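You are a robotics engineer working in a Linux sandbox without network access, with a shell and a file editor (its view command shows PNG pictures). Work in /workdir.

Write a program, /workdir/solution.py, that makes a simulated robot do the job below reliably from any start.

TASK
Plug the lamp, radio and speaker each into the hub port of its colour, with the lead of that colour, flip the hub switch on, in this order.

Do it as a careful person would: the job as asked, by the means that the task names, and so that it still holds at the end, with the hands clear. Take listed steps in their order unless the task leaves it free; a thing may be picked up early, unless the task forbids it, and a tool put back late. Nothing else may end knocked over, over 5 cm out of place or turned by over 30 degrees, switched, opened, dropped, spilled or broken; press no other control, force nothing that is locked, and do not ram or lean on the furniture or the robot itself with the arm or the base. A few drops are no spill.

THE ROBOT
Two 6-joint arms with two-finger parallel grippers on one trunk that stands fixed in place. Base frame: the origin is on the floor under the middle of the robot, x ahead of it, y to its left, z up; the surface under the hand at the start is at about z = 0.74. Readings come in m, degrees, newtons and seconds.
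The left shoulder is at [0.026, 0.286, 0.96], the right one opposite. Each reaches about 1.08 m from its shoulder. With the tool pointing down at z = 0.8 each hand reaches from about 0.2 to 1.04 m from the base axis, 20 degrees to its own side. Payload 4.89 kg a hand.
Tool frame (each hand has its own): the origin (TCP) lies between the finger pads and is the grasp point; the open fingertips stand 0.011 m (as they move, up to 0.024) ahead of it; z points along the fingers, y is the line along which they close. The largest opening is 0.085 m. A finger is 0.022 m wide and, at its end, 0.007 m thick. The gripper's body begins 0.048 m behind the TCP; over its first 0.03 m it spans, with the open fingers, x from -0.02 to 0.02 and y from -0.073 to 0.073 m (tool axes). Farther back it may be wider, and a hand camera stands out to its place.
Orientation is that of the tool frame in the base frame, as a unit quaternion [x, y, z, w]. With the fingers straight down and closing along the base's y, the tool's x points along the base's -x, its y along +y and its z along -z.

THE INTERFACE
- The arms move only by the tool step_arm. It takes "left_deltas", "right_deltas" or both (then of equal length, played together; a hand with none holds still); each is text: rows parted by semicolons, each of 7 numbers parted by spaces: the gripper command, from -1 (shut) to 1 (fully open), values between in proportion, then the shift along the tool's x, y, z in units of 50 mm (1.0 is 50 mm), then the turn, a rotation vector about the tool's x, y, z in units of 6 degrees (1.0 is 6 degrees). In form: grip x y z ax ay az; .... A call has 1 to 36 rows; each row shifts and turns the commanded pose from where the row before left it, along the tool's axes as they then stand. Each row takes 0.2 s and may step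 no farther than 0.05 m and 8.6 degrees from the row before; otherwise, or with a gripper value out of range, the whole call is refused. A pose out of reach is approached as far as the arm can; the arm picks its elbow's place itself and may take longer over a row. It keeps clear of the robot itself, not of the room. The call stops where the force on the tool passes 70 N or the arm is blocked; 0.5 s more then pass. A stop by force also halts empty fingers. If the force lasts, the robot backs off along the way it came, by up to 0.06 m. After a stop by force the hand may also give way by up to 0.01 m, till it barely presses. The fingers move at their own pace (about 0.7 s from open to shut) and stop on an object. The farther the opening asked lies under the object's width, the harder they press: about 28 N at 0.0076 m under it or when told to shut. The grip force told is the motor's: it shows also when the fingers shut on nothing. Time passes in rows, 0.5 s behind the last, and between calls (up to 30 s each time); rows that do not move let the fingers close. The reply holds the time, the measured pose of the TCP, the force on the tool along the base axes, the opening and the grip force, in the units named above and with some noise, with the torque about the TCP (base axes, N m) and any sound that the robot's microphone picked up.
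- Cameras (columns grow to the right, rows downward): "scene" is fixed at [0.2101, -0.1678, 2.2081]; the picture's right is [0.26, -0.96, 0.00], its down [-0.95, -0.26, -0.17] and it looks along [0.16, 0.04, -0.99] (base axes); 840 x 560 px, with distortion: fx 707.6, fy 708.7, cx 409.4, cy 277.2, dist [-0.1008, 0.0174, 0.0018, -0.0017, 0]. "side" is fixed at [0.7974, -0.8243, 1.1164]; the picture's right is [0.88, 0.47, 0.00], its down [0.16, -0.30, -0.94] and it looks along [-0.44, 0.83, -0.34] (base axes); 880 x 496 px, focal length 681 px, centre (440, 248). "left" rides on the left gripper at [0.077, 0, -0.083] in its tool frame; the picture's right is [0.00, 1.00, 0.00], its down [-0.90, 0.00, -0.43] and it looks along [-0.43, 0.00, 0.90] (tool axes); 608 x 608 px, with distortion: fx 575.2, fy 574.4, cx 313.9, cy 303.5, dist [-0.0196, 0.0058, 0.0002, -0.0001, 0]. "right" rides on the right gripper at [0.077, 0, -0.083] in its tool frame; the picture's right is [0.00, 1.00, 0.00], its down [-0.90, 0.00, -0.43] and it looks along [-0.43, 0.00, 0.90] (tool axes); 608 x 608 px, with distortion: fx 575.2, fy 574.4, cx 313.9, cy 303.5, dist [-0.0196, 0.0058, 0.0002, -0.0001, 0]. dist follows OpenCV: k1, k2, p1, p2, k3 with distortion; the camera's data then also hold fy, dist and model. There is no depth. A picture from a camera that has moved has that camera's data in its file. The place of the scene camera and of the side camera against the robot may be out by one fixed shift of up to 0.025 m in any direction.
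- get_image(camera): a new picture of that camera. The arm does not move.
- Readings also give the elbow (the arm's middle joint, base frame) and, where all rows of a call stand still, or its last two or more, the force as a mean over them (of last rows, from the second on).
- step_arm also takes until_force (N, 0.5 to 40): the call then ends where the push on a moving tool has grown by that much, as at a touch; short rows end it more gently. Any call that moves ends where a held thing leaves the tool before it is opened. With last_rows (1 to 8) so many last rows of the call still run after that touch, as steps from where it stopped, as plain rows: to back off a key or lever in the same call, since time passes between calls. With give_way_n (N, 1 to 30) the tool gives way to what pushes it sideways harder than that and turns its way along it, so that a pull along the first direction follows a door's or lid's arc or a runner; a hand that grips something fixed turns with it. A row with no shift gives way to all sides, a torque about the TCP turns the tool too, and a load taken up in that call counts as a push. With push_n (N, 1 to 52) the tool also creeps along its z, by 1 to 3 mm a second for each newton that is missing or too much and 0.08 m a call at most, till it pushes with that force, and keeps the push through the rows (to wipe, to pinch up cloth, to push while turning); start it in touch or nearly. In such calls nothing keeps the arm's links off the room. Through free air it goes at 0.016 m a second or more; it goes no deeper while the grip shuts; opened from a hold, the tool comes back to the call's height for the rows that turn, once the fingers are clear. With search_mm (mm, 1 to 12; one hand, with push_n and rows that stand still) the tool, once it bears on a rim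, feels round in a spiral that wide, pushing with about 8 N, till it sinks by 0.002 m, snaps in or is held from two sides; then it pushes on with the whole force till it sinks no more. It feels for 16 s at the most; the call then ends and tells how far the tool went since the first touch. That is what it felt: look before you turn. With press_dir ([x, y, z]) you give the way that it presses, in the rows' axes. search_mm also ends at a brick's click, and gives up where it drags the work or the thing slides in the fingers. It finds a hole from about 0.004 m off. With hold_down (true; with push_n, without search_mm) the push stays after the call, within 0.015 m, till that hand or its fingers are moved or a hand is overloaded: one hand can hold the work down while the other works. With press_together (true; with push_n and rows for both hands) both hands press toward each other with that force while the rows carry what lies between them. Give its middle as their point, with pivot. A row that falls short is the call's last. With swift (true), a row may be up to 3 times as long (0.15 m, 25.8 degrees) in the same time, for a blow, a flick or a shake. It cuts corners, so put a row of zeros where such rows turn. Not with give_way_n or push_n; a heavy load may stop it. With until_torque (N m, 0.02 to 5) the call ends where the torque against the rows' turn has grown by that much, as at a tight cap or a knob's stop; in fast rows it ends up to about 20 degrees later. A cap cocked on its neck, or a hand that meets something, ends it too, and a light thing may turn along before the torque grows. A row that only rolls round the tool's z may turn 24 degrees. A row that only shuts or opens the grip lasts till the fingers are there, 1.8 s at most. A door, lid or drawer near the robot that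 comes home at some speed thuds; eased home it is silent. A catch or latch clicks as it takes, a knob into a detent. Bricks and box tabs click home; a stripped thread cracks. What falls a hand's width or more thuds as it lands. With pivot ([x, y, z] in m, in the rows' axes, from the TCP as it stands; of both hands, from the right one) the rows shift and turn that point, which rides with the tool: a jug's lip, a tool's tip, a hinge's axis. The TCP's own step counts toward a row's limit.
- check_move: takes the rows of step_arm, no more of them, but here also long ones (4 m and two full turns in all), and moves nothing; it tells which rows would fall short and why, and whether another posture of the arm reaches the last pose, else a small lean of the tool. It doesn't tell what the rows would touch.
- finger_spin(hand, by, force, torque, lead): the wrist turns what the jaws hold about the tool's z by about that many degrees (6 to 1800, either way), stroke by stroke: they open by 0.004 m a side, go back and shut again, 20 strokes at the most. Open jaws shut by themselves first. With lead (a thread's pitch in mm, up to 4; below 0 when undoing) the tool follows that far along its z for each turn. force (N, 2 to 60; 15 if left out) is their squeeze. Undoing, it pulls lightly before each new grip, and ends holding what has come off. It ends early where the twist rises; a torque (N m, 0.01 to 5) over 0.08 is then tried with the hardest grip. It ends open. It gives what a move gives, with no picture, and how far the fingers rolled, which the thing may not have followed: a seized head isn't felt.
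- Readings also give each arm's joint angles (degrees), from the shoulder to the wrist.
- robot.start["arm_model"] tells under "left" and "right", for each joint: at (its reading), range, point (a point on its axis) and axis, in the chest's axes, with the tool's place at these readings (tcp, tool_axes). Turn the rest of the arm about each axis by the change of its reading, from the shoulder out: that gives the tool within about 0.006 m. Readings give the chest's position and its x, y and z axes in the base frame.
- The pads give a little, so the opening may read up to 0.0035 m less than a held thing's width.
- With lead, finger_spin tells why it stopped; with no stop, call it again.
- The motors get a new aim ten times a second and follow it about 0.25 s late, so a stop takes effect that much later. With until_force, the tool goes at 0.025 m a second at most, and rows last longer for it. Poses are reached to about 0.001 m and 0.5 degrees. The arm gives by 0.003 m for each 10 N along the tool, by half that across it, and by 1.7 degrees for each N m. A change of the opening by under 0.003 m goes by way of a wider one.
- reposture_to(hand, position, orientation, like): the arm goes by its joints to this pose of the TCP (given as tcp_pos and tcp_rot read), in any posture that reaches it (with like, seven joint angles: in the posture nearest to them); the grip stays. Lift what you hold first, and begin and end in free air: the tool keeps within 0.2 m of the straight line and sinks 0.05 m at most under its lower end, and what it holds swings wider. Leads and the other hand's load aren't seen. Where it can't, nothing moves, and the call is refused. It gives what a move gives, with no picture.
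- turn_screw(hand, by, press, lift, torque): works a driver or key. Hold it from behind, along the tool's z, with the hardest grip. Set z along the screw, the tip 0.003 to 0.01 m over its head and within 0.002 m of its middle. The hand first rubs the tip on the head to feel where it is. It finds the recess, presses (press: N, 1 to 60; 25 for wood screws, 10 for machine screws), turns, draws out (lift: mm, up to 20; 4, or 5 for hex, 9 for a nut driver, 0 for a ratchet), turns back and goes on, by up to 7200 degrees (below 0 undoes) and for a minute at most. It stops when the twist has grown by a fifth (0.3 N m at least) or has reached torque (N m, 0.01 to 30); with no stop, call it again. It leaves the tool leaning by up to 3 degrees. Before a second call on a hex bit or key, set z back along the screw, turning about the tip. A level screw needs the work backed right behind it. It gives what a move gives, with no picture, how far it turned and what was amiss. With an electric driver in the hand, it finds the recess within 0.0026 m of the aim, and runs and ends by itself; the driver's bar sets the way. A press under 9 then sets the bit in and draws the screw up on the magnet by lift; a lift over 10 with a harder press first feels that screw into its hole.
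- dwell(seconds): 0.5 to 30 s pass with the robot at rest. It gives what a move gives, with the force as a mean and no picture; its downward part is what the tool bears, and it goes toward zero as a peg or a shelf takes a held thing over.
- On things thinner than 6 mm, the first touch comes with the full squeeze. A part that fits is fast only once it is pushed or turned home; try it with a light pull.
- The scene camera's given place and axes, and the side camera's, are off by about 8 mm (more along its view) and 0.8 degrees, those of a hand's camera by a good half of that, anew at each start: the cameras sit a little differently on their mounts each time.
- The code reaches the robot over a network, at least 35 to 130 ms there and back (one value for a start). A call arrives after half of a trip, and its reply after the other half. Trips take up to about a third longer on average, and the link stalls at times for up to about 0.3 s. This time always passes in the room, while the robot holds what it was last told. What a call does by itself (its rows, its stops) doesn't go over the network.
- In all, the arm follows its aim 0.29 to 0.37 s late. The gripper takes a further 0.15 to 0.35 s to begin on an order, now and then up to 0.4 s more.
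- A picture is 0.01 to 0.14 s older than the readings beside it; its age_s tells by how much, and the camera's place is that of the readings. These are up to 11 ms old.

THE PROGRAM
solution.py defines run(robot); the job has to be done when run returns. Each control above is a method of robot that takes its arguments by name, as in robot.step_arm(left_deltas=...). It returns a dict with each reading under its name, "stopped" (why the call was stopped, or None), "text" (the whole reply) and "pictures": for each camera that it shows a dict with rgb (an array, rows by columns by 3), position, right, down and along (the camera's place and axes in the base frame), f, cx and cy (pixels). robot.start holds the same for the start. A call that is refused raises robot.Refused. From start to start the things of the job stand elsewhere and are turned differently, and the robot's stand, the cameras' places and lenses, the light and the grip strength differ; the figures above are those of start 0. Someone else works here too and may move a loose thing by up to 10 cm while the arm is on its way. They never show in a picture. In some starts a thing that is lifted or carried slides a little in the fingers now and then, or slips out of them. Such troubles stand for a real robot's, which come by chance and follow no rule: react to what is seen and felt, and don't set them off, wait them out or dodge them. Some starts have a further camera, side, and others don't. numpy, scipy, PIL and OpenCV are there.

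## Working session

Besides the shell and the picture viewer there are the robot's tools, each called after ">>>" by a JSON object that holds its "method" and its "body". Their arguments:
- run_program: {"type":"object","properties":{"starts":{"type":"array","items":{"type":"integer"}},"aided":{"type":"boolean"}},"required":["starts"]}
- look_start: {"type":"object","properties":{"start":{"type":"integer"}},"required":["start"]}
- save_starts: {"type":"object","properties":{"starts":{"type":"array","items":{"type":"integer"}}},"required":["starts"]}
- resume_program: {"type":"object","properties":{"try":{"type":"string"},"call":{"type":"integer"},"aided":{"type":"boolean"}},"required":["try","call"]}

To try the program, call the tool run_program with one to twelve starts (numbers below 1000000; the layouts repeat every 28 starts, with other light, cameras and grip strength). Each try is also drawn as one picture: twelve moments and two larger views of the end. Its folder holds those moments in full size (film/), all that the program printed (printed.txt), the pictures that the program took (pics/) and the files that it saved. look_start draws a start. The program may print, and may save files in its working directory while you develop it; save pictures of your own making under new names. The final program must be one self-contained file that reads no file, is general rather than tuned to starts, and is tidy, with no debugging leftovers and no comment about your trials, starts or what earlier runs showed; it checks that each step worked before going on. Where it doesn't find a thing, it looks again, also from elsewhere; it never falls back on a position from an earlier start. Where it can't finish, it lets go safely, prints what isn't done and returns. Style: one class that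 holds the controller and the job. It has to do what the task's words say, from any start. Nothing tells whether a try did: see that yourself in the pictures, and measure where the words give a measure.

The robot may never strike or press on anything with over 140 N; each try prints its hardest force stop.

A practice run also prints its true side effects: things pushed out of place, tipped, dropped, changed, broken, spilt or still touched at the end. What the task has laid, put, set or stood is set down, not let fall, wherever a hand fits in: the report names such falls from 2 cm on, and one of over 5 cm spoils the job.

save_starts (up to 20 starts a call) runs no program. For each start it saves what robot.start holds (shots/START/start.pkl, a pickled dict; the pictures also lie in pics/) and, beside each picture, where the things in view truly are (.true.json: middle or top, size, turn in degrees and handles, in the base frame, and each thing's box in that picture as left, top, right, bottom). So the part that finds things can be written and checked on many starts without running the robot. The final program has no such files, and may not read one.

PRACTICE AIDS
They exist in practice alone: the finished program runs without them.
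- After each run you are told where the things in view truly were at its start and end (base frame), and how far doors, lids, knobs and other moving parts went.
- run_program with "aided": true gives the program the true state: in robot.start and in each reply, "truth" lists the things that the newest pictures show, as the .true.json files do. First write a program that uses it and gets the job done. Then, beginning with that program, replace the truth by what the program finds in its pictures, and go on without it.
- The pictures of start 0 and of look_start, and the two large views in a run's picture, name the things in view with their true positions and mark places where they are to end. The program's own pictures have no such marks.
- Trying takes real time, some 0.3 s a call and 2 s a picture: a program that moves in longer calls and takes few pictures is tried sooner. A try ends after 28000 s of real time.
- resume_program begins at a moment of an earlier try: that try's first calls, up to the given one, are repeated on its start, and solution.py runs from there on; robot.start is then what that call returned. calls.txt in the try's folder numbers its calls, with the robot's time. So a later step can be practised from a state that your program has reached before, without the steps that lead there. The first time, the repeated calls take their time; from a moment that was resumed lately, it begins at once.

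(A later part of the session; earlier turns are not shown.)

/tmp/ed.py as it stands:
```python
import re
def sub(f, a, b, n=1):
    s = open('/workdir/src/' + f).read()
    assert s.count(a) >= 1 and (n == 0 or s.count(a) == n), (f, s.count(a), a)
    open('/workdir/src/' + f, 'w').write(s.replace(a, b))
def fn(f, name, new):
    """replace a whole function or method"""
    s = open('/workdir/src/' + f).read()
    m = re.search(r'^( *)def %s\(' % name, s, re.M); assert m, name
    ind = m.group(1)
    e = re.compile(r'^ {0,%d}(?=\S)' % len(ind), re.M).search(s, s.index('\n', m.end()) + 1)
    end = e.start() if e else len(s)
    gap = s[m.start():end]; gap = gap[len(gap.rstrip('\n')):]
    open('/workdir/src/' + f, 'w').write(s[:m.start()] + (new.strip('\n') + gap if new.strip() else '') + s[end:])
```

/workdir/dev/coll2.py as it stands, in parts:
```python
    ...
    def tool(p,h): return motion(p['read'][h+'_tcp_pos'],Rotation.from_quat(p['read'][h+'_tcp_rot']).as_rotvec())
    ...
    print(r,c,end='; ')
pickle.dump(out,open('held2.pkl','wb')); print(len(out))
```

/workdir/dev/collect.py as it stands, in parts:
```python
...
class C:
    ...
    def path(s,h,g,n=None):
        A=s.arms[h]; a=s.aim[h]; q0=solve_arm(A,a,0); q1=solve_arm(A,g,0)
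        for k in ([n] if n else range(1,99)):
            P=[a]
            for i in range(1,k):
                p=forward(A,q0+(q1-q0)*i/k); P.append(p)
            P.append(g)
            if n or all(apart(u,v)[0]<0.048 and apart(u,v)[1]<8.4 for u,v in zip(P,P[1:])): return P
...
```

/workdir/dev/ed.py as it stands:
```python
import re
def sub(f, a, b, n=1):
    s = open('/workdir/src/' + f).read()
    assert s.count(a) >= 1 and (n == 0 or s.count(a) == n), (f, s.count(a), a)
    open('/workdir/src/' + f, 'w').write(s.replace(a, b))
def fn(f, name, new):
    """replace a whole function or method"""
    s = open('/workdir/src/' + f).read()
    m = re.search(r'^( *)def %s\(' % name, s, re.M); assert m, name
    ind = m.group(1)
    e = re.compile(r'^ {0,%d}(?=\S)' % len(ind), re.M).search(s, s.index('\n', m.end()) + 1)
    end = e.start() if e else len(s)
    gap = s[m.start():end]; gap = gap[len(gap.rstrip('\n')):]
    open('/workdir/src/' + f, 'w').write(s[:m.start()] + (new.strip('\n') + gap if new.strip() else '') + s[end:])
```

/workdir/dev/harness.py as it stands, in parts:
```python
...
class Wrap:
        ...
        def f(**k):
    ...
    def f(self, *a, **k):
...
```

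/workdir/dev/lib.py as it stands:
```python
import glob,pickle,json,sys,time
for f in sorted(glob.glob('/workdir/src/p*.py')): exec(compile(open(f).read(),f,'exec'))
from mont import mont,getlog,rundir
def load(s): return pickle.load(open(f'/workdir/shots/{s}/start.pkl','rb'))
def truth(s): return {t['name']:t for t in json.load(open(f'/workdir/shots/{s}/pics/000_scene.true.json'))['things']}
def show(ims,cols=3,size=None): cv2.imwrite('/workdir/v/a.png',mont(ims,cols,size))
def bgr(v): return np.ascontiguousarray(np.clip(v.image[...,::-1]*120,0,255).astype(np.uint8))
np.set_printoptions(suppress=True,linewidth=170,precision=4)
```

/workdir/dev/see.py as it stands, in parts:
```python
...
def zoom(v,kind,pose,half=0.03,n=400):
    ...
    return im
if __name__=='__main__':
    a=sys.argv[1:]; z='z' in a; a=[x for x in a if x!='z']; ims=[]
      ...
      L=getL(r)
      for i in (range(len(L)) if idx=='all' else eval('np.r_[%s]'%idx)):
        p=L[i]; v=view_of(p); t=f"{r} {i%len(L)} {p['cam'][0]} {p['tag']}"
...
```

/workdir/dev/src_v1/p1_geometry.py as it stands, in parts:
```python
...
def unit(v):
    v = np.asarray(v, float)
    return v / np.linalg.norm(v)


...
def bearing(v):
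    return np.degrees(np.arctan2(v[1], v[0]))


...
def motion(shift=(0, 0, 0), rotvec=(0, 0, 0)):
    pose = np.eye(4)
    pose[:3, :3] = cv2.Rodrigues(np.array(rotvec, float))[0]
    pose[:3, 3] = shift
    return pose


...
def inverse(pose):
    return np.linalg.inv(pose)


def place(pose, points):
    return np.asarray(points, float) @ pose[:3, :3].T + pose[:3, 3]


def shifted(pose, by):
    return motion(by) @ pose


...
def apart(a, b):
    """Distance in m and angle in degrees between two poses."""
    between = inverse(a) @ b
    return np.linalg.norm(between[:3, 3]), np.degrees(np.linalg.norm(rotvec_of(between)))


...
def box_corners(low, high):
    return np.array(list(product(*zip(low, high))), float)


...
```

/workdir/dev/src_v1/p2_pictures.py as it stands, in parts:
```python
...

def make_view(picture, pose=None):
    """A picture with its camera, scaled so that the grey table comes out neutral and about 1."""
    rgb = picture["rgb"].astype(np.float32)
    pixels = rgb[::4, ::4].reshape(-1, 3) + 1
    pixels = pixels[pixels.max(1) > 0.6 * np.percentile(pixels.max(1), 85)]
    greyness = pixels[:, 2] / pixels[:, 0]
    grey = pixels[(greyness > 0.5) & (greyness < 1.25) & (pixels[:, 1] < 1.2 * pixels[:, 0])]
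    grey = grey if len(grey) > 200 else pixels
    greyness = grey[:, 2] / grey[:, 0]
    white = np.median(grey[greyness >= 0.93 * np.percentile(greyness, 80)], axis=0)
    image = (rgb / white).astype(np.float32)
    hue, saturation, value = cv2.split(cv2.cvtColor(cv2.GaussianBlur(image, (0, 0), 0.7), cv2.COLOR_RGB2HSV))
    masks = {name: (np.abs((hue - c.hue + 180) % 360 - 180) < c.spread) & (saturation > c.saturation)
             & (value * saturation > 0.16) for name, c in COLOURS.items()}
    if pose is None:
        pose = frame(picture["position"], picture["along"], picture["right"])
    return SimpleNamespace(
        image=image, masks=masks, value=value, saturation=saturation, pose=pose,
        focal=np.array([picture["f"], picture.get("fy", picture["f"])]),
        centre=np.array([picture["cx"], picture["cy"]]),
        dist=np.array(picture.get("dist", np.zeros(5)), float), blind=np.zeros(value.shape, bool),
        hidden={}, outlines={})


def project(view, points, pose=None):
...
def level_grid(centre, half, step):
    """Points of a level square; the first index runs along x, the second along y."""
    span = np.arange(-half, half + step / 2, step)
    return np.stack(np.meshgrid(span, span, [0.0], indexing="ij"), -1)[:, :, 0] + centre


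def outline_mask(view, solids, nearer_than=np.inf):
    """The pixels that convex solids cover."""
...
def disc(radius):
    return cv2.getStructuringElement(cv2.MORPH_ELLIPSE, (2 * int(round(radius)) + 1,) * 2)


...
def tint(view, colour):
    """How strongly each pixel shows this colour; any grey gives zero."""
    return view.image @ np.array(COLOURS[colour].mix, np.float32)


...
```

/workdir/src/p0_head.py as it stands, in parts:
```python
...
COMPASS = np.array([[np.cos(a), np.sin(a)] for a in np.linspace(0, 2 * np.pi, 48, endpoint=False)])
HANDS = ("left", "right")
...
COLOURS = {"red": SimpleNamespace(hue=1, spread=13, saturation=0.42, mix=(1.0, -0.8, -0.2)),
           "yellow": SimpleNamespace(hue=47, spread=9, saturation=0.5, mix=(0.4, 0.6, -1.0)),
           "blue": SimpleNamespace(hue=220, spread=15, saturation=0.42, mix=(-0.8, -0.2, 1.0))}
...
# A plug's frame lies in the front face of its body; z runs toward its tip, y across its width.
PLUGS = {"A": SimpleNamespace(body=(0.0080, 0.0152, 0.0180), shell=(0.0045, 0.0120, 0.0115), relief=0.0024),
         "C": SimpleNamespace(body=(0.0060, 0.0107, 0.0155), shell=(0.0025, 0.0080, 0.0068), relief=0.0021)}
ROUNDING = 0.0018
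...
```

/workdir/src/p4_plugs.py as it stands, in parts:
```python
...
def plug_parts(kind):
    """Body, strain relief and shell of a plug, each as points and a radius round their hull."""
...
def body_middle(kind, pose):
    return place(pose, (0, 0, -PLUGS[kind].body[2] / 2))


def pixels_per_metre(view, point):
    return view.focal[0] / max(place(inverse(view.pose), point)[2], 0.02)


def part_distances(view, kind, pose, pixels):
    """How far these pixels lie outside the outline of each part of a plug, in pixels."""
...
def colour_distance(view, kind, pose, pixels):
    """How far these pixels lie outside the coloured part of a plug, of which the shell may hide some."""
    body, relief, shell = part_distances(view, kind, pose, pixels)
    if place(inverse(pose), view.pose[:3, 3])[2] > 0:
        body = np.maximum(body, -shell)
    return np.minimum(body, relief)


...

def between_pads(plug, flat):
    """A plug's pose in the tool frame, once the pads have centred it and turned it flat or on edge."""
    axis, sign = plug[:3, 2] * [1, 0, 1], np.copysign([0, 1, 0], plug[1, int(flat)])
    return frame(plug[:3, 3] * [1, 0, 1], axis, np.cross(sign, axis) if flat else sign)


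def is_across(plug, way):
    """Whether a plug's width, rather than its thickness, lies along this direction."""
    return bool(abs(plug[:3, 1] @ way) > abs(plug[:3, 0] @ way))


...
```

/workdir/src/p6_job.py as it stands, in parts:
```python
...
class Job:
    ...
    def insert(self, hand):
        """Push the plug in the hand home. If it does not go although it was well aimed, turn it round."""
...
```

```bash
cd /workdir/dev && cat > new_held.py <<'E'
PAR = dict(edge=1.5, base=0.25, g0=0.02, miss=2.0, shell=1.5, prior=1.0, blur=0.8, level=0.45)
def plug_clues(view, colour, kind, guess):
    """Layers that score each pixel: as an edge in each of eight directions, as a plug's body and as its shell."""
    smooth = cv2.GaussianBlur(view.image, (0, 0), 1.0)
    light = smooth.mean(2) + 0.1
    down, right = np.gradient(smooth, axis=(0, 1))
    slopes = np.stack([np.linalg.norm(right * c + down * s, axis=2) / light for c, s in COMPASS[:24:3]])
    edges = (slopes - np.roll(slopes, 4, 0)).clip(0) / (cv2.dilate(slopes.max(0), disc(3)) + PAR['g0']) - PAR['base']
    purity = tint(view, colour) / light * (np.abs((view.hue - COLOURS[colour].hue + 180) % 360 - 180) < 20)
    near = outline_mask(view, [place(guess, box_corners((-0.008, -0.008, -0.025), (0.008, 0.008, 0.005)))]) & ~view.blind
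    level = max(np.percentile(np.append(purity[near], 0), 90), 0.4)
    painted = np.clip((purity / level - PAR['level']) / 0.25 + 0.5, 0, 1)
    layers = np.stack([*PAR['edge'] * edges, (1 + PAR['miss']) * painted - PAR['miss'], -PAR['shell'] * painted]) * ~view.blind
    return np.stack([cv2.GaussianBlur(layer.astype(np.float32), (0, 0), PAR['blur']) for layer in layers])


def plug_pattern(view, kind, pose):
    """Pixels all over a plug and along its edges, and for each the layer of clues that counts there."""
    scale = pixels_per_metre(view, pose[:3, 3])
    step = 0.0006 * scale
    shell_first = place(inverse(pose), view.pose[:3, 3])[2] > 0
    pixels, layers = [], []
    for part, (points, radius) in enumerate(plug_parts(kind)):
        hull = cv2.convexHull(project(view, place(pose, points)).astype(np.float32))[:, 0]
        for a, b in zip(hull, np.roll(hull, -1, 0)):
            outward = unit((b - a)[::-1] * [1, -1])
            along = a + outward * radius * scale + np.outer(np.arange(step / 2, np.linalg.norm(b - a), step), unit(b - a))
            body, _, shell = part_distances(view, kind, pose, along)
            along = along[(shell > 0 if shell_first else True, body > 0, shell_first | (body > 0))[part] & (body < 1e9)]
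            pixels.append(along)
            layers += [round(bearing(outward) / 22.5) % 8] * len(along)
    grid = project(view, body_middle(kind, pose)) + level_grid(np.zeros(3), 0.024, 0.0009)[..., :2].reshape(-1, 2) * scale
    painted = colour_distance(view, kind, pose, grid)
    shell = np.maximum(part_distances(view, kind, pose, grid)[2], -painted)
    pixels += [grid[painted < -1], grid[shell < -1]]
    return np.vstack(pixels), np.array(layers + [8] * np.sum(painted < -1) + [9] * np.sum(shell < -1))


def slide_scores(view, clues, kind, pose, shifts):
    """How well the plug fits the clues after each of these shifts."""
    pixels, layers = plug_pattern(view, kind, pose)
    middle = body_middle(kind, pose)
    offsets = np.round(project(view, middle + shifts) - project(view, middle)).astype(int)
    width, height = clues.shape[:0:-1]
    index = (np.round(pixels).astype(int) @ (1, width) + layers * width * height) + (offsets @ (1, width))[..., None]
    return clues.take(index, mode="clip").sum(-1)


def fit_held2(views, colour, kind, guess, across, rolls=(0,)):
    clues = [plug_clues(view, colour, kind, guess) for view in views]
    pose, sideways = guess, np.cross(across, guess[:3, 2])
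    start = body_middle(kind, guess)
    for reach, step, pitches, rolls in ((0.0075, 0.0005, np.arange(-40, 41, 5), rolls), (0.001, 0.0002, np.arange(-5, 5.1, 1), (0,) if len(rolls) == 1 else (-6, -3, 0, 3, 6))):
        plane = level_grid(np.zeros(3), reach, step).reshape(-1, 3) @ np.array([sideways, guess[:3, 2], across])
        shifts = plane + across * np.array([0, -0.0005, 0.0005])[:, None, None]
        middle, best = body_middle(kind, pose), []
        for pitch, roll in product(pitches, rolls):
            turned = motion(middle, across * np.radians(pitch)) @ shifted(pose, -middle) @ motion(rotvec=(0, 0, np.radians(roll)))
            scores = sum(slide_scores(view, clue, kind, turned, shifts).max(0) for view, clue in zip(views, clues))
            off = np.sum((middle + plane - start) ** 2, axis=1) / 0.002 ** 2 + (np.arccos(min(turned[:3, 2] @ guess[:3, 2], 1)) / 0.12) ** 2
            scores = scores - 5 * PAR['prior'] * np.log1p(off)
            best.append((scores.max(), shifted(turned, plane[np.argmax(scores)])))
        score, pose = max(best, key=lambda pair: pair[0])
    return pose, [round(float(slide_scores(view, clue, kind, pose, np.zeros((1, 3)))[0])) for view, clue in zip(views, clues)]
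E
cat > t26.py <<'E'
from see import *
exec(open('new_held.py').read())
_mv=view_of
def view_of(p):
    v=_mv(p); v.hue=cv2.cvtColor(cv2.GaussianBlur(v.image, (0, 0), 0.7), cv2.COLOR_RGB2HSV)[...,0]; return v
D=pickle.load(open('held2.pkl','rb'))
for d in D:
    for p in d['pics']+([d['aim']['pic']] if d['aim'] else []): p['rgb']=cv2.imdecode(p['rgb'],1)
def errs(d,pose):
    t=d['truth']; k=d['kind']
    if not t or pose is None: return np.full(5,np.nan)
    c=place(pose,(0,0,PLUGS[k].shell[2]-t['size'][2]/2)); e=d['tool'][:3,:3].T@(t['centre']-c)*1e3
    tilt=t['tilt']-90-np.degrees(np.arcsin(pose[2,2])); a=np.nan
    if d['aim'] and d['aim']['truth']:
        q=d['aim']['tool']@inverse(d['tool'])@pose; a=d['aim']['truth']['tilt']-90-np.degrees(np.arcsin(q[2,2]))
    return np.r_[e,tilt,a]
def one(n):
    d=D[n]; vs=[view_of(p) for p in d['pics']]; k=d['kind']; P=PLUGS[k]
    w=d['width']; flatw=[P.shell[1]+0.0002,P.body[1]+0.0004,P.body[0]]
    rolled=min(abs(w-f) for f in flatw)>0.0004
    t=time.time(); pose,sc=fit_held2(vs,d['colour'],k,d['prior'],d['tool'][:3,1],(0,-12,12,-24,24,-36,36) if rolled else (0,)); t=time.time()-t
    ims=[]
    for v in vs:
        im=zoom(v,k,pose,0.024,300); cv2.putText(im,'%d %s w%.1f'%(n,sc,w*1e3),(3,16),0,0.5,(255,255,255),1); ims.append(im)
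    return pose,sc,t,ims,rolled
if __name__=='__main__':
    from multiprocessing import Pool
    for a in sys.argv[2:]: PAR[a.split('=')[0]]=float(a.split('=')[1])
    idx=list(eval('np.r_[%s]'%sys.argv[1]))
    R=Pool(2).map(one,idx); pickle.dump(dict(zip(idx,R)),open('/tmp/R.pkl','wb'))
    E=np.array([[errs(D[n],D[n]['old']),errs(D[n],r[0])] for n,r in zip(idx,R)])
    for n,r,e in zip(idx,R,E):
        bad=lambda e: np.nanmax(np.r_[np.abs(e)/[1.5,1.5,1.5,5,5],0])>1
        if bad(e[0]) or bad(e[1]): print(n,D[n]['run'],D[n]['i'],D[n]['colour'][0],D[n]['kind'],'R'*int(r[4]),'old',*e[0].round(1),'| new',*e[1].round(1),r[1],'<<'*int(bad(e[1])))
    print('median',np.nanmedian(np.abs(E),0).round(2).tolist(),'p90',np.nanpercentile(np.abs(E),90,axis=0).round(1).tolist(),'time %.1f'%np.mean([r[2] for r in R]))
E
OMP_NUM_THREADS=1 python3 t26.py 0:123 2>&1 | grep -v Warn
```

```text
0 22_13 18 r A  old 1.6 0.5 0.6 -1.6 nan | new 1.0 0.1 0.5 0.8 nan [207, 293] 
1 22_13 20 r A  old -0.5 -0.5 1.6 -1.5 1.4 | new 0.0 -0.5 0.6 -0.5 0.8 [304, 363] 
5 22_13 39 y A  old 1.7 1.2 1.0 1.1 nan | new 0.8 0.5 0.6 3.7 nan [249, 276] 
6 22_13 41 y A  old -0.6 -0.3 1.8 1.1 0.5 | new 0.2 -0.3 0.6 3.1 -1.0 [320, 378] 
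7 22_13 48 y A  old -2.0 0.6 0.1 -12.9 nan | new -0.1 0.5 -0.2 1.5 nan [328, 207] 
8 22_13 50 y A R old 1.2 -0.2 -0.2 0.7 12.5 | new 0.4 -0.1 -0.1 1.6 1.4 [382, 128] 
10 22_13 57 y A  old -0.2 0.4 -0.9 8.7 18.2 | new 0.7 0.2 0.1 0.2 0.2 [446, 140] 
11 22_13 75 y A R old 1.1 0.5 1.5 -7.5 nan | new 1.0 -0.0 -0.1 0.6 nan [128, 164] 
12 22_13 77 y A R old 2.6 0.5 -3.6 -22.9 21.2 | new 0.9 0.3 -0.1 -0.6 -0.4 [130, 217] 
16 22_19 34 r C  old 0.2 -0.0 1.6 2.1 1.7 | new 0.4 -0.0 0.8 1.1 0.8 [174, 173] 
30 22_3 42 y A  old -0.1 -0.4 -1.4 -5.7 nan | new -0.0 -0.4 -0.9 0.3 nan [240, 302] 
31 22_3 44 y A  old 1.2 0.4 -0.4 -5.7 5.9 | new 0.7 0.4 -0.2 -0.7 1.0 [295, 336] 
38 22_3 76 b C  old 0.8 0.0 1.8 4.1 3.8 | new -0.1 0.0 0.4 3.1 3.1 [191, 142] 
45 22_4 50 y C  old 0.6 -0.4 -1.1 -2.2 nan | new -0.1 -0.4 -0.4 -6.2 nan [73, 181] <<
49 22_4 71 b C  old 0.6 0.1 -0.6 -5.1 nan | new 0.6 0.1 -0.4 -4.1 nan [36, 98] 
50 22_4 73 b C  old 0.6 0.4 -0.2 -5.1 3.8 | new 0.1 0.4 0.3 -0.1 -0.9 [126, 128] 
56 23_13 36 r C  old 1.7 -0.1 0.4 -4.0 nan | new 0.6 0.4 -0.2 -2.1 nan [108, 71] 
58 27_29 21 r A  old 1.6 0.6 -0.1 -2.3 nan | new 1.2 0.4 -0.2 -0.1 nan [219, 324] 
60 27_29 29 r C  old 2.0 -0.7 1.2 -1.4 nan | new 1.9 -0.7 1.1 0.1 nan [197, 142] <<
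62 27_29 39 y A  old 2.4 -0.3 0.2 -2.0 nan | new 1.7 0.3 -0.0 0.7 nan [252, 303] <<
63 27_29 41 y A  old 0.5 -0.2 2.1 -0.2 1.8 | new 0.9 -0.2 1.4 -0.2 -0.1 [48, 337] 
64 27_29 47 y C  old 2.4 0.1 0.9 0.9 nan | new 1.9 0.5 0.6 2.3 nan [200, 142] <<
65 27_29 49 y C  old 0.1 -1.2 0.3 -0.6 5.7 | new 0.4 -0.5 0.7 -0.2 -0.6 [174, 58] 
66 27_29 52 y C  old -0.6 0.1 0.8 -0.5 5.8 | new 0.1 0.1 0.9 -0.2 1.0 [182, 60] 
69 27_29 68 b C  old 2.2 -0.4 0.2 -7.3 nan | new 1.1 -0.0 0.4 -1.2 nan [84, 142] 
70 27_29 70 b C  old -0.5 -0.3 1.9 -0.3 1.5 | new -0.3 0.3 2.1 -0.7 1.0 [38, 158] <<
76 27_30 39 r C  old 1.9 0.2 -6.3 -2.4 17.0 | new -0.4 0.2 -0.3 -0.2 2.0 [171, 46] 
77 27_30 43 r C R old 7.4 -0.2 -11.9 8.3 13.9 | new 0.2 0.6 -1.7 4.5 14.3 [249, -13] <<
78 27_30 46 r C  old 10.3 -0.5 -17.4 9.3 26.9 | new 1.3 -0.0 -3.4 2.2 5.9 [252, -18] <<
79 27_30 49 r C  old 12.6 -1.0 -18.7 17.9 nan | new 12.1 0.1 -16.5 14.7 nan [262, -133] <<
80 27_30 59 r C  old -1.0 -0.0 3.0 6.3 nan | new 0.6 -0.0 0.5 2.3 nan [149, 35] 
81 27_30 61 r C  old 0.3 1.7 -0.6 -2.0 0.1 | new 0.1 0.5 0.1 0.2 -0.1 [74, 115] 
85 27_30 73 r C  old 1.5 0.3 -2.4 -19.9 nan | new 0.1 0.0 0.4 0.1 nan [1, 140] 
87 27_30 80 r C  old 1.5 1.4 0.2 -1.8 20.0 | new 0.6 -0.3 0.5 0.8 5.7 [190, 47] <<
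95 27_41 31 r C R old -2.0 0.4 -1.1 -3.5 10.5 | new -0.2 0.0 0.3 -0.8 1.2 [203, 80] 
96 27_41 34 r C  old -0.0 -0.5 -7.0 -4.1 36.9 | new -2.2 -0.1 0.6 -0.1 2.4 [69, -3] <<
97 27_41 43 r C  old 3.0 -0.9 0.7 -34.4 nan | new 0.6 0.1 1.2 -5.1 nan [46, 86] <<
98 27_41 45 r C  old 0.9 2.2 -0.8 4.7 14.8 | new -0.0 0.3 -0.4 -0.3 -0.2 [38, 120] 
104 27_41 75 b A  old -0.9 -0.6 0.7 1.9 13.7 | new 0.1 0.3 1.7 0.6 -1.1 [59, 300] <<
105 27_41 78 b A  old 4.4 -0.5 -4.8 -3.0 nan | new -0.4 0.2 2.1 0.6 nan [4, 335] <<
106 27_41 83 b A  old -0.7 -0.9 -0.2 -6.2 nan | new 0.5 -0.2 -0.1 8.1 nan [184, 126] <<
107 27_41 91 b A R old -0.8 0.1 -1.8 -9.2 nan | new 0.3 0.1 -1.5 -1.2 nan [132, 189] 
108 27_41 93 b A  old 0.9 0.2 -1.6 0.8 8.9 | new -0.3 0.2 -0.3 0.3 0.9 [92, 128] 
109 27_41 96 b A  old 1.1 -0.3 -2.1 1.0 9.8 | new 0.9 -0.3 -0.3 0.9 6.8 [69, 133] <<
110 27_41 99 b A R old 3.6 -0.8 -4.2 2.9 15.3 | new 0.2 -0.0 0.3 -0.3 -1.9 [73, 130] 
113 27_82 36 r C  old 0.3 -1.0 -0.1 -5.9 nan | new 0.1 -0.1 -0.5 -1.7 nan [120, 121] 
median [[0.57, 0.35, 0.48, 1.3, 1.74], [0.38, 0.25, 0.4, 0.68, 0.92]] p90 [[2.0, 0.9, 1.8, 6.1, 15.2], [1.0, 0.5, 1.0, 3.1, 3.1]] time 3.1
```

```bash
cd /workdir/dev && cat > t27.py <<'E'
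from see import *
R=pickle.load(open('/tmp/R.pkl','rb'))
show([im for n in eval('np.r_[%s]'%sys.argv[1]) for im in R[n][3]],6,280)
E
python3 t27.py 45,49,63,70,77,78,79,85,87,96,97,104,105,106,109
```

```text
(no output)
```

View /workdir/v/a.png

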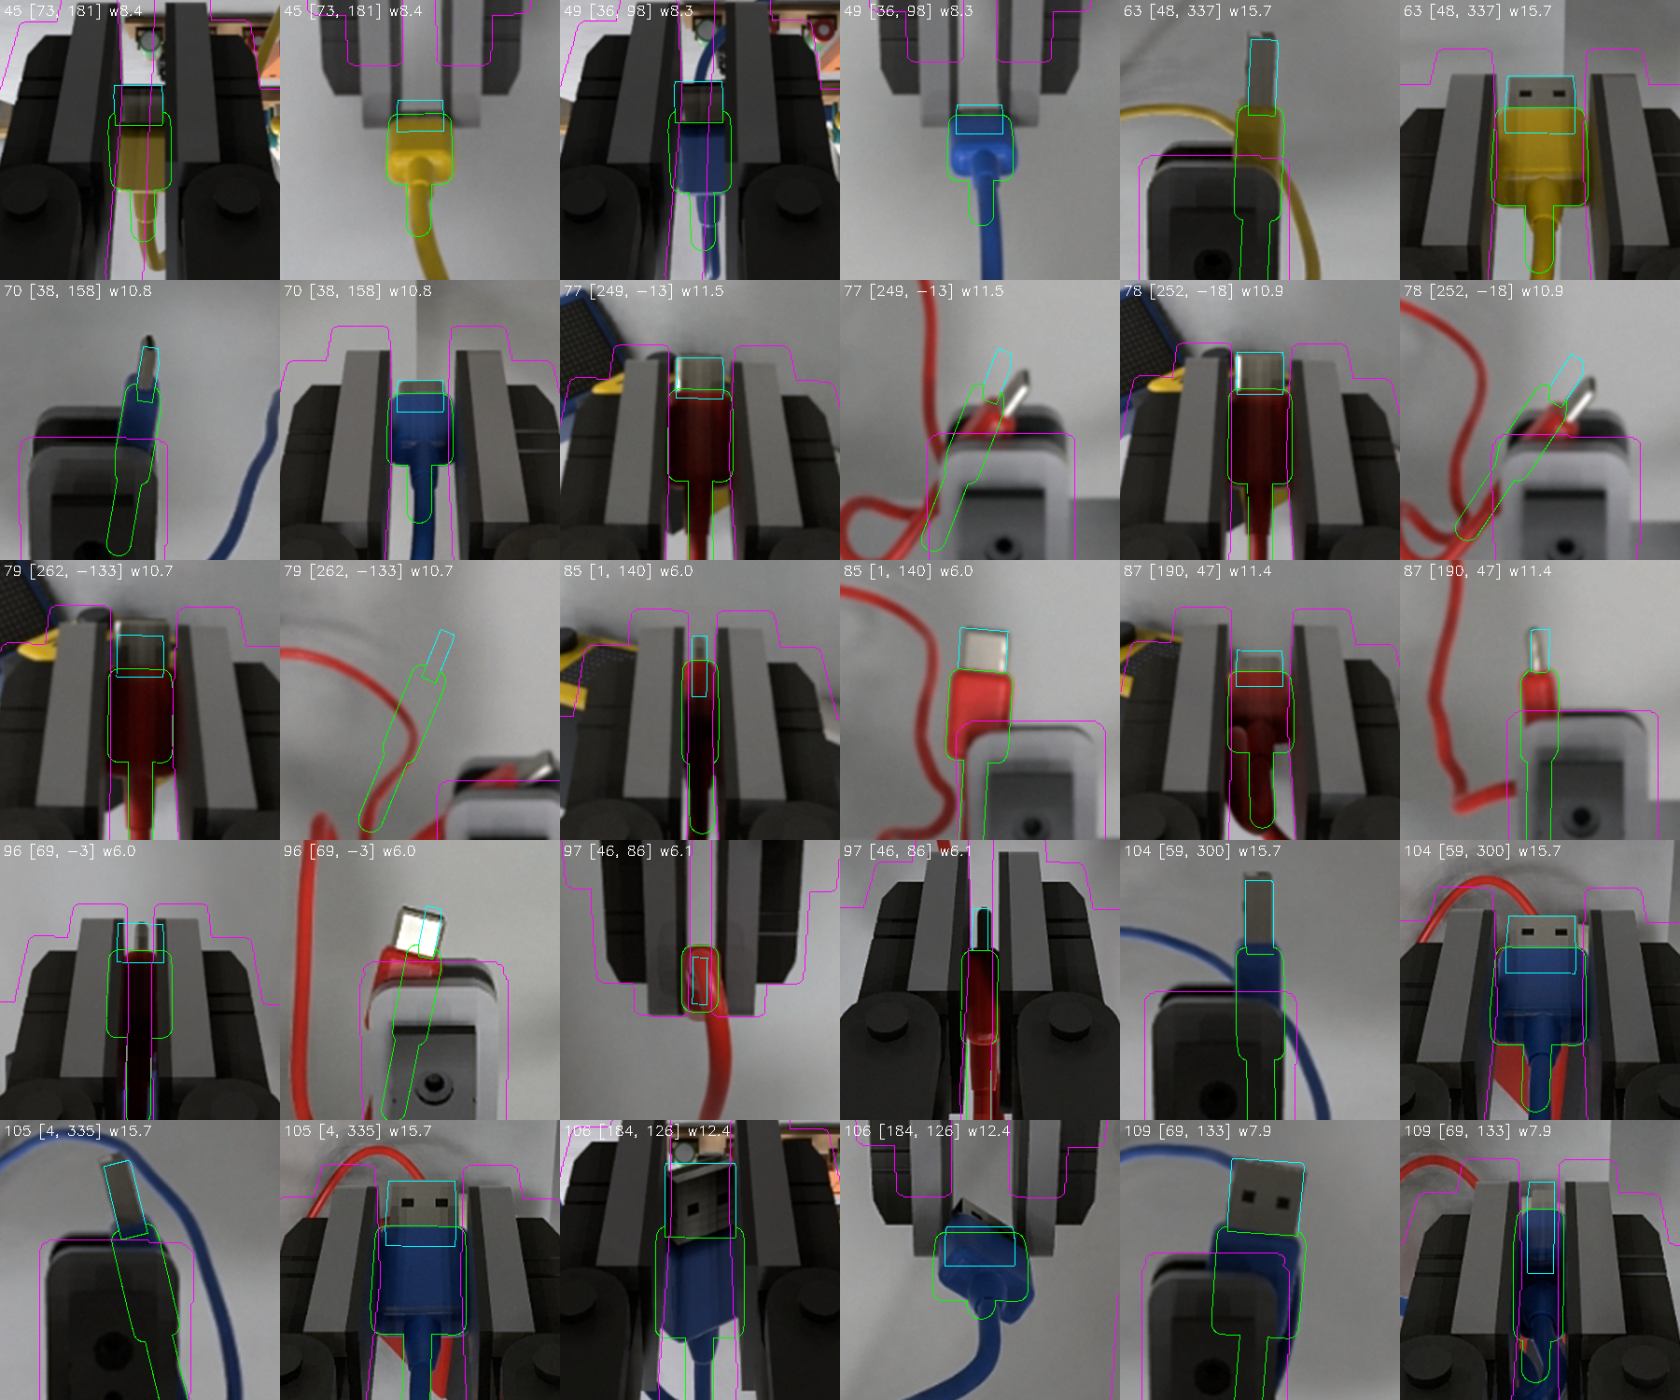

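```bash
cd /workdir && cat > /tmp/e.py <<'E'
import sys; sys.path.insert(0,'dev')
from ed import *
fn('p4_plugs.py','fit_held','''def plug_clues(view, colour, guess):
    """Layers that score each pixel: as an edge in each of eight directions, as a plug's body and as its shell."""
    smooth = cv2.GaussianBlur(view.image, (0, 0), 1.0)
    light = smooth.mean(2) + 0.1
    down, right = np.gradient(smooth, axis=(0, 1))
    slopes = np.stack([cv2.magnitude(*(right * c + down * s).T[::2]).T / light for c, s in COMPASS[:24:3].tolist()])
    edges = (slopes - np.roll(slopes, 4, 0)).clip(0) / (cv2.dilate(slopes.max(0), disc(3)) + 0.02)
    purity = tint(view, colour) / light * (hue_gap(view.hue, colour) < 20)
    near = outline_mask(view, [place(guess, box_corners((-0.008, -0.008, -0.025), (0.008, 0.008, 0.005)))])
    full = max(np.percentile(np.append(purity[near & ~view.blind], 0), 90), 0.4)
    painted = np.clip(4 * purity / full - 1.3, 0, 1)
    layers = [*1.5 * (edges - 0.25), 3 * painted - 2, -1.5 * painted]
    return np.stack([cv2.GaussianBlur(np.float32(layer * ~view.blind), (0, 0), 0.8) for layer in layers])


def plug_pattern(view, kind, pose):
    """Pixels along a plug's edges and all over it, and for each the layer of clues that counts there."""
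    scale = pixels_per_metre(view, pose[:3, 3])
    shell_first = place(inverse(pose), view.pose[:3, 3])[2] > 0
    edges = []
    for part, (points, radius) in enumerate(plug_parts(kind)):
        hull = cv2.convexHull(project(view, place(pose, points)).astype(np.float32))[:, 0]
        for start, side in zip(hull, np.roll(hull, -1, 0) - hull):
            outward = unit(side[::-1] * [1, -1])
            edges += [(*start + outward * radius * scale + unit(side) * along, round(bearing(outward) / 22.5) % 8, part)
                      for along in np.arange(0.0003 * scale, np.linalg.norm(side), 0.0006 * scale)]
    edges = np.array(edges)
    body, _, shell = part_distances(view, kind, pose, edges[:, :2])
    shown = np.choose(edges[:, 3].astype(int), [(shell > 0) | ~shell_first, body > 0, (body > 0) | shell_first])
    grid = project(view, body_middle(kind, pose)) + level_grid(np.zeros(3), 0.024, 0.0009).reshape(-1, 3)[:, :2] * scale
    painted = colour_distance(view, kind, pose, grid)
    faces = [grid[painted < -1], grid[(painted > 1) & (part_distances(view, kind, pose, grid)[2] < -1)]]
    return np.vstack([edges[shown, :2], *faces]), np.r_[edges[shown, 2], [8] * len(faces[0]), [9] * len(faces[1])]


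def slide_scores(view, clues, kind, pose, shifts):
    """How well a plug fits the clues after each of these shifts."""
    pixels, layers = plug_pattern(view, kind, pose)
    middle, (height, width) = body_middle(kind, pose), view.value.shape
    moves = np.round(project(view, middle + shifts) - project(view, middle)) @ (1, width)
    places = np.round(pixels) @ (1, width) + layers * width * height
    return clues.take(places.astype(int) + moves.astype(int)[..., None], mode="clip").sum(-1)


def possible_rolls(kind, width):
    """The angles, in degrees from flat, at which a plug's body or shell would hold the pads this far apart."""
    rolls = np.arange(-180, 180, 10)
    spans = np.abs(np.column_stack([np.sin(np.radians(rolls)), np.cos(np.radians(rolls))]))
    misses = np.abs(spans @ np.transpose([PLUGS[kind].body[:2], PLUGS[kind].shell[:2]]) + 0.0002 - width).min(1)
    return rolls[misses < max(misses.min(), 0.0004) + 0.0004 * (rolls % 90 == 0) + 1e-6]


def fit_held(views, colour, kind, tool, guess, width):
    """A plug's pose in the tool frame, sought wherever it may have slid between the pads, and its score in each view."""
    clues = [plug_clues(view, colour, tool @ guess) for view in views]
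    middle = body_middle(kind, guess) * [1, 0, 1]
    pitch, roll = np.degrees([np.arctan2(guess[0, 2], guess[2, 2]), np.arctan2(*guess[1, :2])])
    rolls = roll + (possible_rolls(kind, width) - roll + 180) % 360 - 180

    def posed(at, pitched, rolled):
        turned = motion(at, (0, np.radians(pitched), 0)) @ motion(rotvec=(0, 0, np.radians(rolled)))
        return turned @ motion((0, 0, PLUGS[kind].body[2] / 2))

    def best_of(spots, sways, pitches, rolls):
        shifts = (spots - spots[0] + np.outer(sways, (0, 1, 0))[:, None]) @ tool[:3, :3].T
        for pitched, rolled in product(pitches, rolls):
            scores = np.array([slide_scores(view, layers, kind, tool @ posed(at, pitched, rolled), shifts).max(0)
                               for view, layers in zip(views, clues)])
E
echo skip
```

```text
skip
```

```bash
cd /workdir && cat > /tmp/e.py <<'E'
import sys; sys.path.insert(0,'dev')
from ed import *
fn('p4_plugs.py','fit_held','''def plug_clues(view, colour, guess):
    """Layers that score each pixel: as an edge in each of eight directions, as a plug's body and as its shell."""
    smooth = cv2.GaussianBlur(view.image, (0, 0), 1.0)
    light = smooth.mean(2) + 0.1
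    down, right = np.gradient(smooth, axis=(0, 1))
    slopes = np.stack([np.linalg.norm(right * x + down * y, axis=2) / light for x, y in COMPASS[:24:3].tolist()])
    edges = (slopes - np.roll(slopes, 4, 0)).clip(0) / (cv2.dilate(slopes.max(0), disc(3)) + 0.02)
    purity = tint(view, colour) / light * (hue_gap(view.hue, colour) < 20)
    near = outline_mask(view, [place(guess, box_corners((-0.008, -0.008, -0.025), (0.008, 0.008, 0.005)))])
    full = max(np.percentile(np.append(purity[near & ~view.blind], 0), 90), 0.4)
    painted = np.clip(4 * purity / full - 1.3, 0, 1)
    layers = [*1.5 * (edges - 0.25), 3 * painted - 2, -1.5 * painted]
    return np.stack([cv2.GaussianBlur(np.float32(layer * ~view.blind), (0, 0), 0.8) for layer in layers])


def plug_pattern(view, kind, pose):
    """Pixels along a plug's edges and all over it, and for each the layer of clues that counts there."""
    scale = pixels_per_metre(view, pose[:3, 3])
    shell_first = place(inverse(pose), view.pose[:3, 3])[2] > 0
    edges = []
    for part, (points, radius) in enumerate(plug_parts(kind)):
        hull = cv2.convexHull(project(view, place(pose, points)).astype(np.float32))[:, 0]
        for start, side in zip(hull, np.roll(hull, -1, 0) - hull):
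            along, outward = unit(side), unit(side[::-1] * [1, -1])
            steps = np.arange(0.0003, np.linalg.norm(side) / scale, 0.0006)[:, None]
            labels = np.tile((round(bearing(outward) / 22.5) % 8, part), (len(steps), 1))
            edges.append(np.hstack([start + (outward * radius + along * steps) * scale, labels]))
    edges = np.vstack(edges)
    body, _, shell = part_distances(view, kind, pose, edges[:, :2])
    shown = np.choose(edges[:, 3].astype(int), [(shell > 0) | ~shell_first, body > 0, (body > 0) | shell_first])
    grid = project(view, body_middle(kind, pose)) + level_grid(0, 0.024, 0.0009).reshape(-1, 3)[:, :2] * scale
    grid = grid[np.all((grid > edges[:, :2].min(0)) & (grid < edges[:, :2].max(0)), axis=1)]
    painted = colour_distance(view, kind, pose, grid)
    faces = [grid[painted < -1], grid[(painted > 1) & (part_distances(view, kind, pose, grid)[2] < -1)]]
    return np.vstack([edges[shown, :2], *faces]), np.r_[edges[shown, 2], [8] * len(faces[0]), [9] * len(faces[1])]


def slide_scores(view, clues, kind, pose, shifts):
    """How well a plug fits the clues after each of these shifts."""
    pixels, layers = plug_pattern(view, kind, pose)
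    middle, (height, width) = body_middle(kind, pose), view.value.shape
    moves = np.round(project(view, middle + shifts) - project(view, middle)) @ (1, width)
    places = np.round(pixels) @ (1, width) + layers * width * height
    return clues.take(places.astype(int) + moves.astype(int)[..., None], mode="clip").sum(-1)


def between_pads(kind, middle, pitch, roll):
    """A held plug's pose in the tool frame, from the middle of its body and its turns in degrees."""
    turned = motion(middle * [1, 0, 1], (0, np.radians(pitch), 0)) @ motion(rotvec=(0, 0, np.radians(roll)))
    return turned @ motion((0, 0, PLUGS[kind].body[2] / 2))


def possible_rolls(kind, width, near):
    """The rolls at which a plug's body or shell holds the pads this far apart, the likeliest first."""
    rolls = 10 * (round(near / 10) + np.arange(-9, 10))
    spans = np.abs([np.sin(np.radians(rolls)), np.cos(np.radians(rolls))])
    misses = np.abs(PLUGS[kind].felt @ spans - width).min(0) - 0.0003 * (rolls % 90 == 0)
    return sorted(rolls[misses <= max(misses.min(), 0.0004)], key=lambda roll: abs(roll - near) + 25 * (roll % 90 > 0))


def fit_held(views, colour, kind, tool, guess, width):
    """A plug's pose in the tool frame, sought wherever it may have slid between the pads, and each view's score."""
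    clues = [plug_clues(view, colour, tool @ guess) for view in views]
    start = body_middle(kind, guess) * [1, 0, 1]
    lean, lie = np.degrees([np.arctan2(guess[0, 2], guess[2, 2]), np.arctan2(*guess[1, :2])])
    rolls = possible_rolls(kind, width, lie)

    def best_of(middle, reach, step, pitches, tried, sways=(0,)):
        slides = level_grid(0, reach, step).reshape(-1, 3)[:, [0, 2, 1]]
        shifts = (slides + np.outer(sways, (0, 1, 0))[:, None]) @ tool[:3, :3].T
        for pitch, roll in product(pitches, tried):
            pose = tool @ between_pads(kind, middle, pitch, roll)
            scores = np.array([slide_scores(*seen, kind, pose, shifts).max(0) for seen in zip(views, clues)])
            change = np.sum((middle + slides - start) ** 2, axis=1) / 0.002 ** 2 + ((pitch - lean) / 7) ** 2
            total = scores.sum(0) - 5 * np.log1p(change) - 12 * (roll != rolls[0])
            yield total.max(), middle + slides[np.argmax(total)], pitch, roll, scores[:, np.argmax(total)]

    def refined(*search):
        return max(best_of(*search), key=lambda fit: fit[0])[1:]

    middle, pitch, _, _ = refined(start, 0.0075, 0.0005, lean + np.arange(-40, 41, 5), rolls[:1])
    middle, pitch, roll, _ = refined(middle, 0.003, 0.0005, pitch + np.array([-6, 0, 6]), rolls)
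    middle, pitch, roll, scores = refined(middle, 0.001, 0.0002, pitch + np.arange(-5, 6), [roll], (0, -0.0005, 0.0005))
    return between_pads(kind, middle, pitch, roll), scores
''')
s=open('src/p4_plugs.py').read()
a=s.index('def between_pads(plug, flat)'); b=s.index('def is_across')
open('src/p4_plugs.py','w').write(s[:a]+s[b:])
sub('p2_pictures.py','''    masks = {name: (np.abs((hue - c.hue + 180) % 360 - 180) < c.spread) & (saturation > c.saturation)
             & (value * saturation > 0.16) for name, c in COLOURS.items()}''','''    masks = {name: (hue_gap(hue, name) < colour.spread) & (saturation > colour.saturation) & (value * saturation > 0.16)
             for name, colour in COLOURS.items()}''')
sub('p2_pictures.py','masks=masks, value=value','masks=masks, hue=hue, value=value')
sub('p2_pictures.py','def make_view(','''def hue_gap(hue, colour):
    return np.abs((hue - COLOURS[colour].hue + 180) % 360 - 180)


def make_view(''')
sub('p0_head.py','''PLUGS = {"A": SimpleNamespace(body=(0.0080, 0.0152, 0.0180), shell=(0.0045, 0.0120, 0.0115), relief=0.0024),
         "C": SimpleNamespace(body=(0.0060, 0.0107, 0.0155), shell=(0.0025, 0.0080, 0.0068), relief=0.0021)}''','''# `felt` is the thickness and the width of its body and of its shell between the pads.
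PLUGS = {"A": SimpleNamespace(body=(0.0080, 0.0152, 0.0180), shell=(0.0045, 0.0120, 0.0115), relief=0.0024,
                              felt=((0.0079, 0.0157), (0.0045, 0.0120))),
         "C": SimpleNamespace(body=(0.0060, 0.0107, 0.0155), shell=(0.0025, 0.0080, 0.0068), relief=0.0021,
                              felt=((0.0060, 0.0109), (0.0026, 0.0084)))}''')
E
python3 /tmp/e.py && cd dev && cat > t26.py <<'E'
from see import *
D=pickle.load(open('held2.pkl','rb'))
for d in D:
    for p in d['pics']+([d['aim']['pic']] if d['aim'] else []): p['rgb']=cv2.imdecode(p['rgb'],1)
def errs(d,pose):
    t=d['truth']; k=d['kind']
    if not t or pose is None: return np.full(5,np.nan)
    c=place(pose,(0,0,PLUGS[k].shell[2]-t['size'][2]/2)); e=d['tool'][:3,:3].T@(t['centre']-c)*1e3
    tilt=t['tilt']-90-np.degrees(np.arcsin(pose[2,2])); a=np.nan
    if d['aim'] and d['aim']['truth']:
        q=d['aim']['tool']@inverse(d['tool'])@pose; a=d['aim']['truth']['tilt']-90-np.degrees(np.arcsin(q[2,2]))
    return np.r_[e,tilt,a]
def one(n):
    d=D[n]; vs=[view_of(p) for p in d['pics']]; k=d['kind']; w=d['width']; T=d['tool']
    t=time.time(); inh,sc=fit_held(vs,d['colour'],k,T,inverse(T)@d['prior'],w); t=time.time()-t; pose=T@inh; sc=sc.round().astype(int).tolist()
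    roll=round(np.degrees(np.arctan2(*inh[1,:2]))); chk=None
    if d['aim']:
        a,_=fit_held([vs[HANDS.index(d['hand'])]],d['colour'],k,T,inh,w)
        b,s2=fit_held([view_of(d['aim']['pic'])],d['colour'],k,d['aim']['tool'],inh,w)
        tip=(0,0,PLUGS[k].shell[2]); f=lambda a,b:[*((place(a,tip)-place(b,tip))*1e3)[::2].round(1).tolist(),round(apart(a,b)[1])]
        chk=(f(b,inh),f(b,a),round(s2[0]))
    ims=[]
    for v in vs:
        im=zoom(v,k,pose,0.024,300); cv2.putText(im,'%d %s w%.1f r%d'%(n,sc,w*1e3,roll),(3,16),0,0.5,(255,255,255),1); ims.append(im)
    return pose,sc,t,ims,roll,chk
if __name__=='__main__':
    from multiprocessing import Pool
    idx=list(eval('np.r_[%s]'%sys.argv[1]))
    R=Pool(2).map(one,idx); pickle.dump(dict(zip(idx,R)),open('/tmp/R.pkl','wb'))
    E=np.array([errs(D[n],r[0]) for n,r in zip(idx,R)])
    for n,r,e in zip(idx,R,E):
        if np.nanmax(np.r_[np.abs(e)/[1.5,1.5,2.2,5,5],0])>1 or r[4]%90 or min(r[1])<20: print(n,D[n]['run'],D[n]['i'],D[n]['colour'][0],D[n]['kind'],'w%.1f r%d'%(D[n]['width']*1e3,r[4]),*e.round(1),r[1])
    print('median',np.nanmedian(np.abs(E),0).round(2).tolist(),'p90',np.nanpercentile(np.abs(E),90,axis=0).round(1).tolist(),'time %.1f'%np.mean([r[2] for r in R]))
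    print([(int(n),r[5]) for n,r in zip(idx,R) if r[5] and (np.hypot(*r[5][0][:2])>1.2 or r[5][0][2]>3)])
E
OMP_NUM_THREADS=1 python3 t26.py 0:123 2>&1 | grep -v Warn
```

```text
8 22_13 50 y A w14.8 r-60 1.7 -0.1 1.1 0.6 0.4 [332, -9]
42 22_4 34 r C w11.3 r0 -1.7 0.3 0.4 10.5 -10.2 [138, 181]
54 23_0 60 y A w12.6 r10 -0.5 0.0 -0.1 1.1 nan [225, 319]
60 27_29 29 r C w8.6 r0 1.9 -0.7 1.1 0.1 nan [195, 139]
62 27_29 39 y A w12.2 r0 1.7 0.3 -0.1 -0.3 nan [255, 346]
64 27_29 47 y C w8.4 r0 1.9 0.5 0.6 2.3 nan [195, 141]
77 27_30 43 r C w11.5 r0 -2.0 0.6 1.3 3.2 10.3 [251, 28]
79 27_30 49 r C w10.7 r0 10.8 0.1 -15.4 12.4 nan [261, -133]
85 27_30 73 r C w6.0 r-90 0.3 0.0 0.5 0.2 nan [8, 140]
87 27_30 80 r C w11.4 r0 1.0 -0.3 0.0 0.6 7.7 [212, 46]
94 27_41 29 r C w12.2 r-40 0.8 0.1 0.4 1.2 nan [173, 160]
95 27_41 31 r C w11.8 r-50 -0.2 0.0 0.3 -0.9 2.2 [205, 84]
97 27_41 43 r C w6.1 r-90 0.5 0.1 1.4 -6.1 nan [48, 119]
105 27_41 78 b A w15.7 r0 -0.6 0.2 2.1 0.6 nan [12, 358]
106 27_41 83 b A w12.4 r40 -0.3 -0.2 -0.5 1.1 nan [247, 231]
113 27_82 36 r C w8.6 r-10 0.1 -0.1 0.0 -2.7 nan [170, 141]
114 27_82 38 r C w12.2 r-20 0.3 -0.0 0.4 -0.4 1.8 [160, 56]
118 27_82 57 y C w11.5 r0 2.7 -0.2 -1.5 -5.5 -26.9 [179, 78]
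median [0.36, 0.25, 0.39, 0.64, 0.83] p90 [1.1, 0.5, 1.1, 3.0, 3.9] time 1.1
[(3, ([1.7, -0.3, 8], [-3.1, 3.8, 1], 50)), (8, ([0.1, -0.8, 16], [-0.9, -1.7, 18], 140)), (9, ([4.4, 1.8, 20], [4.4, 1.8, 20], 163)), (10, ([16.4, 11.0, 40], [14.5, 8.9, 34], 245)), (12, ([6.4, 1.0, 15], [3.0, 0.8, 5], 146)), (26, ([2.6, 1.1, 4], [2.5, 1.1, 3], 371)), (29, ([1.5, -0.1, 7], [1.2, -0.1, 6], 166)), (37, ([1.3, 0.4, 3], [1.3, 0.4, 3], 192)), (38, ([2.0, -0.6, 10], [2.0, -0.6, 10], 218)), (42, ([-3.4, 8.6, 17], [-4.9, 2.7, 18], 206)), (59, ([4.6, -0.8, 15], [5.0, -0.8, 16], 407)), (66, ([4.2, -0.0, 27], [3.7, -0.0, 24], 225)), (74, ([11.5, -0.8, 37], [11.5, -1.0, 37], 199)), (77, ([1.2, -1.4, 7], [0.0, 0.0, 0], 265)), (78, ([-0.8, 0.6, 4], [-0.3, -0.2, 5], 259)), (81, ([1.3, -0.6, 6], [-1.1, -0.1, 5], 63)), (83, ([0.6, -0.3, 4], [-1.4, 0.2, 5], 38)), (84, ([2.2, 1.2, 4], [0.5, 1.7, 4], 31)), (87, ([1.0, -0.1, 4], [0.3, 0.2, 0], 201)), (93, ([-0.7, 1.0, 1], [0.0, 0.0, 0], 342)), (96, ([-9.8, -0.4, 50], [-9.6, -0.5, 49], 47)), (100, ([1.1, 1.4, 5], [2.4, -1.1, 4], 370)), (102, ([7.7, 1.5, 21], [7.7, 1.3, 21], 202)), (104, ([-0.3, 1.5, 1], [0.0, 0.0, 0], 360)), (108, ([2.0, -0.0, 7], [2.3, 0.2, 7], 180)), (109, ([2.2, 1.9, 1], [3.6, 2.1, 5], 148)), (110, ([3.1, 1.8, 3], [4.1, 2.2, 5], 147)), (118, ([1.4, 0.9, 1], [0.5, 1.3, 8], 206))]
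```

```bash
cd /workdir/dev && python3 t27.py 8,42,118,87,106,94,95,114,54,60,62,64
```

```text
(no output)
```

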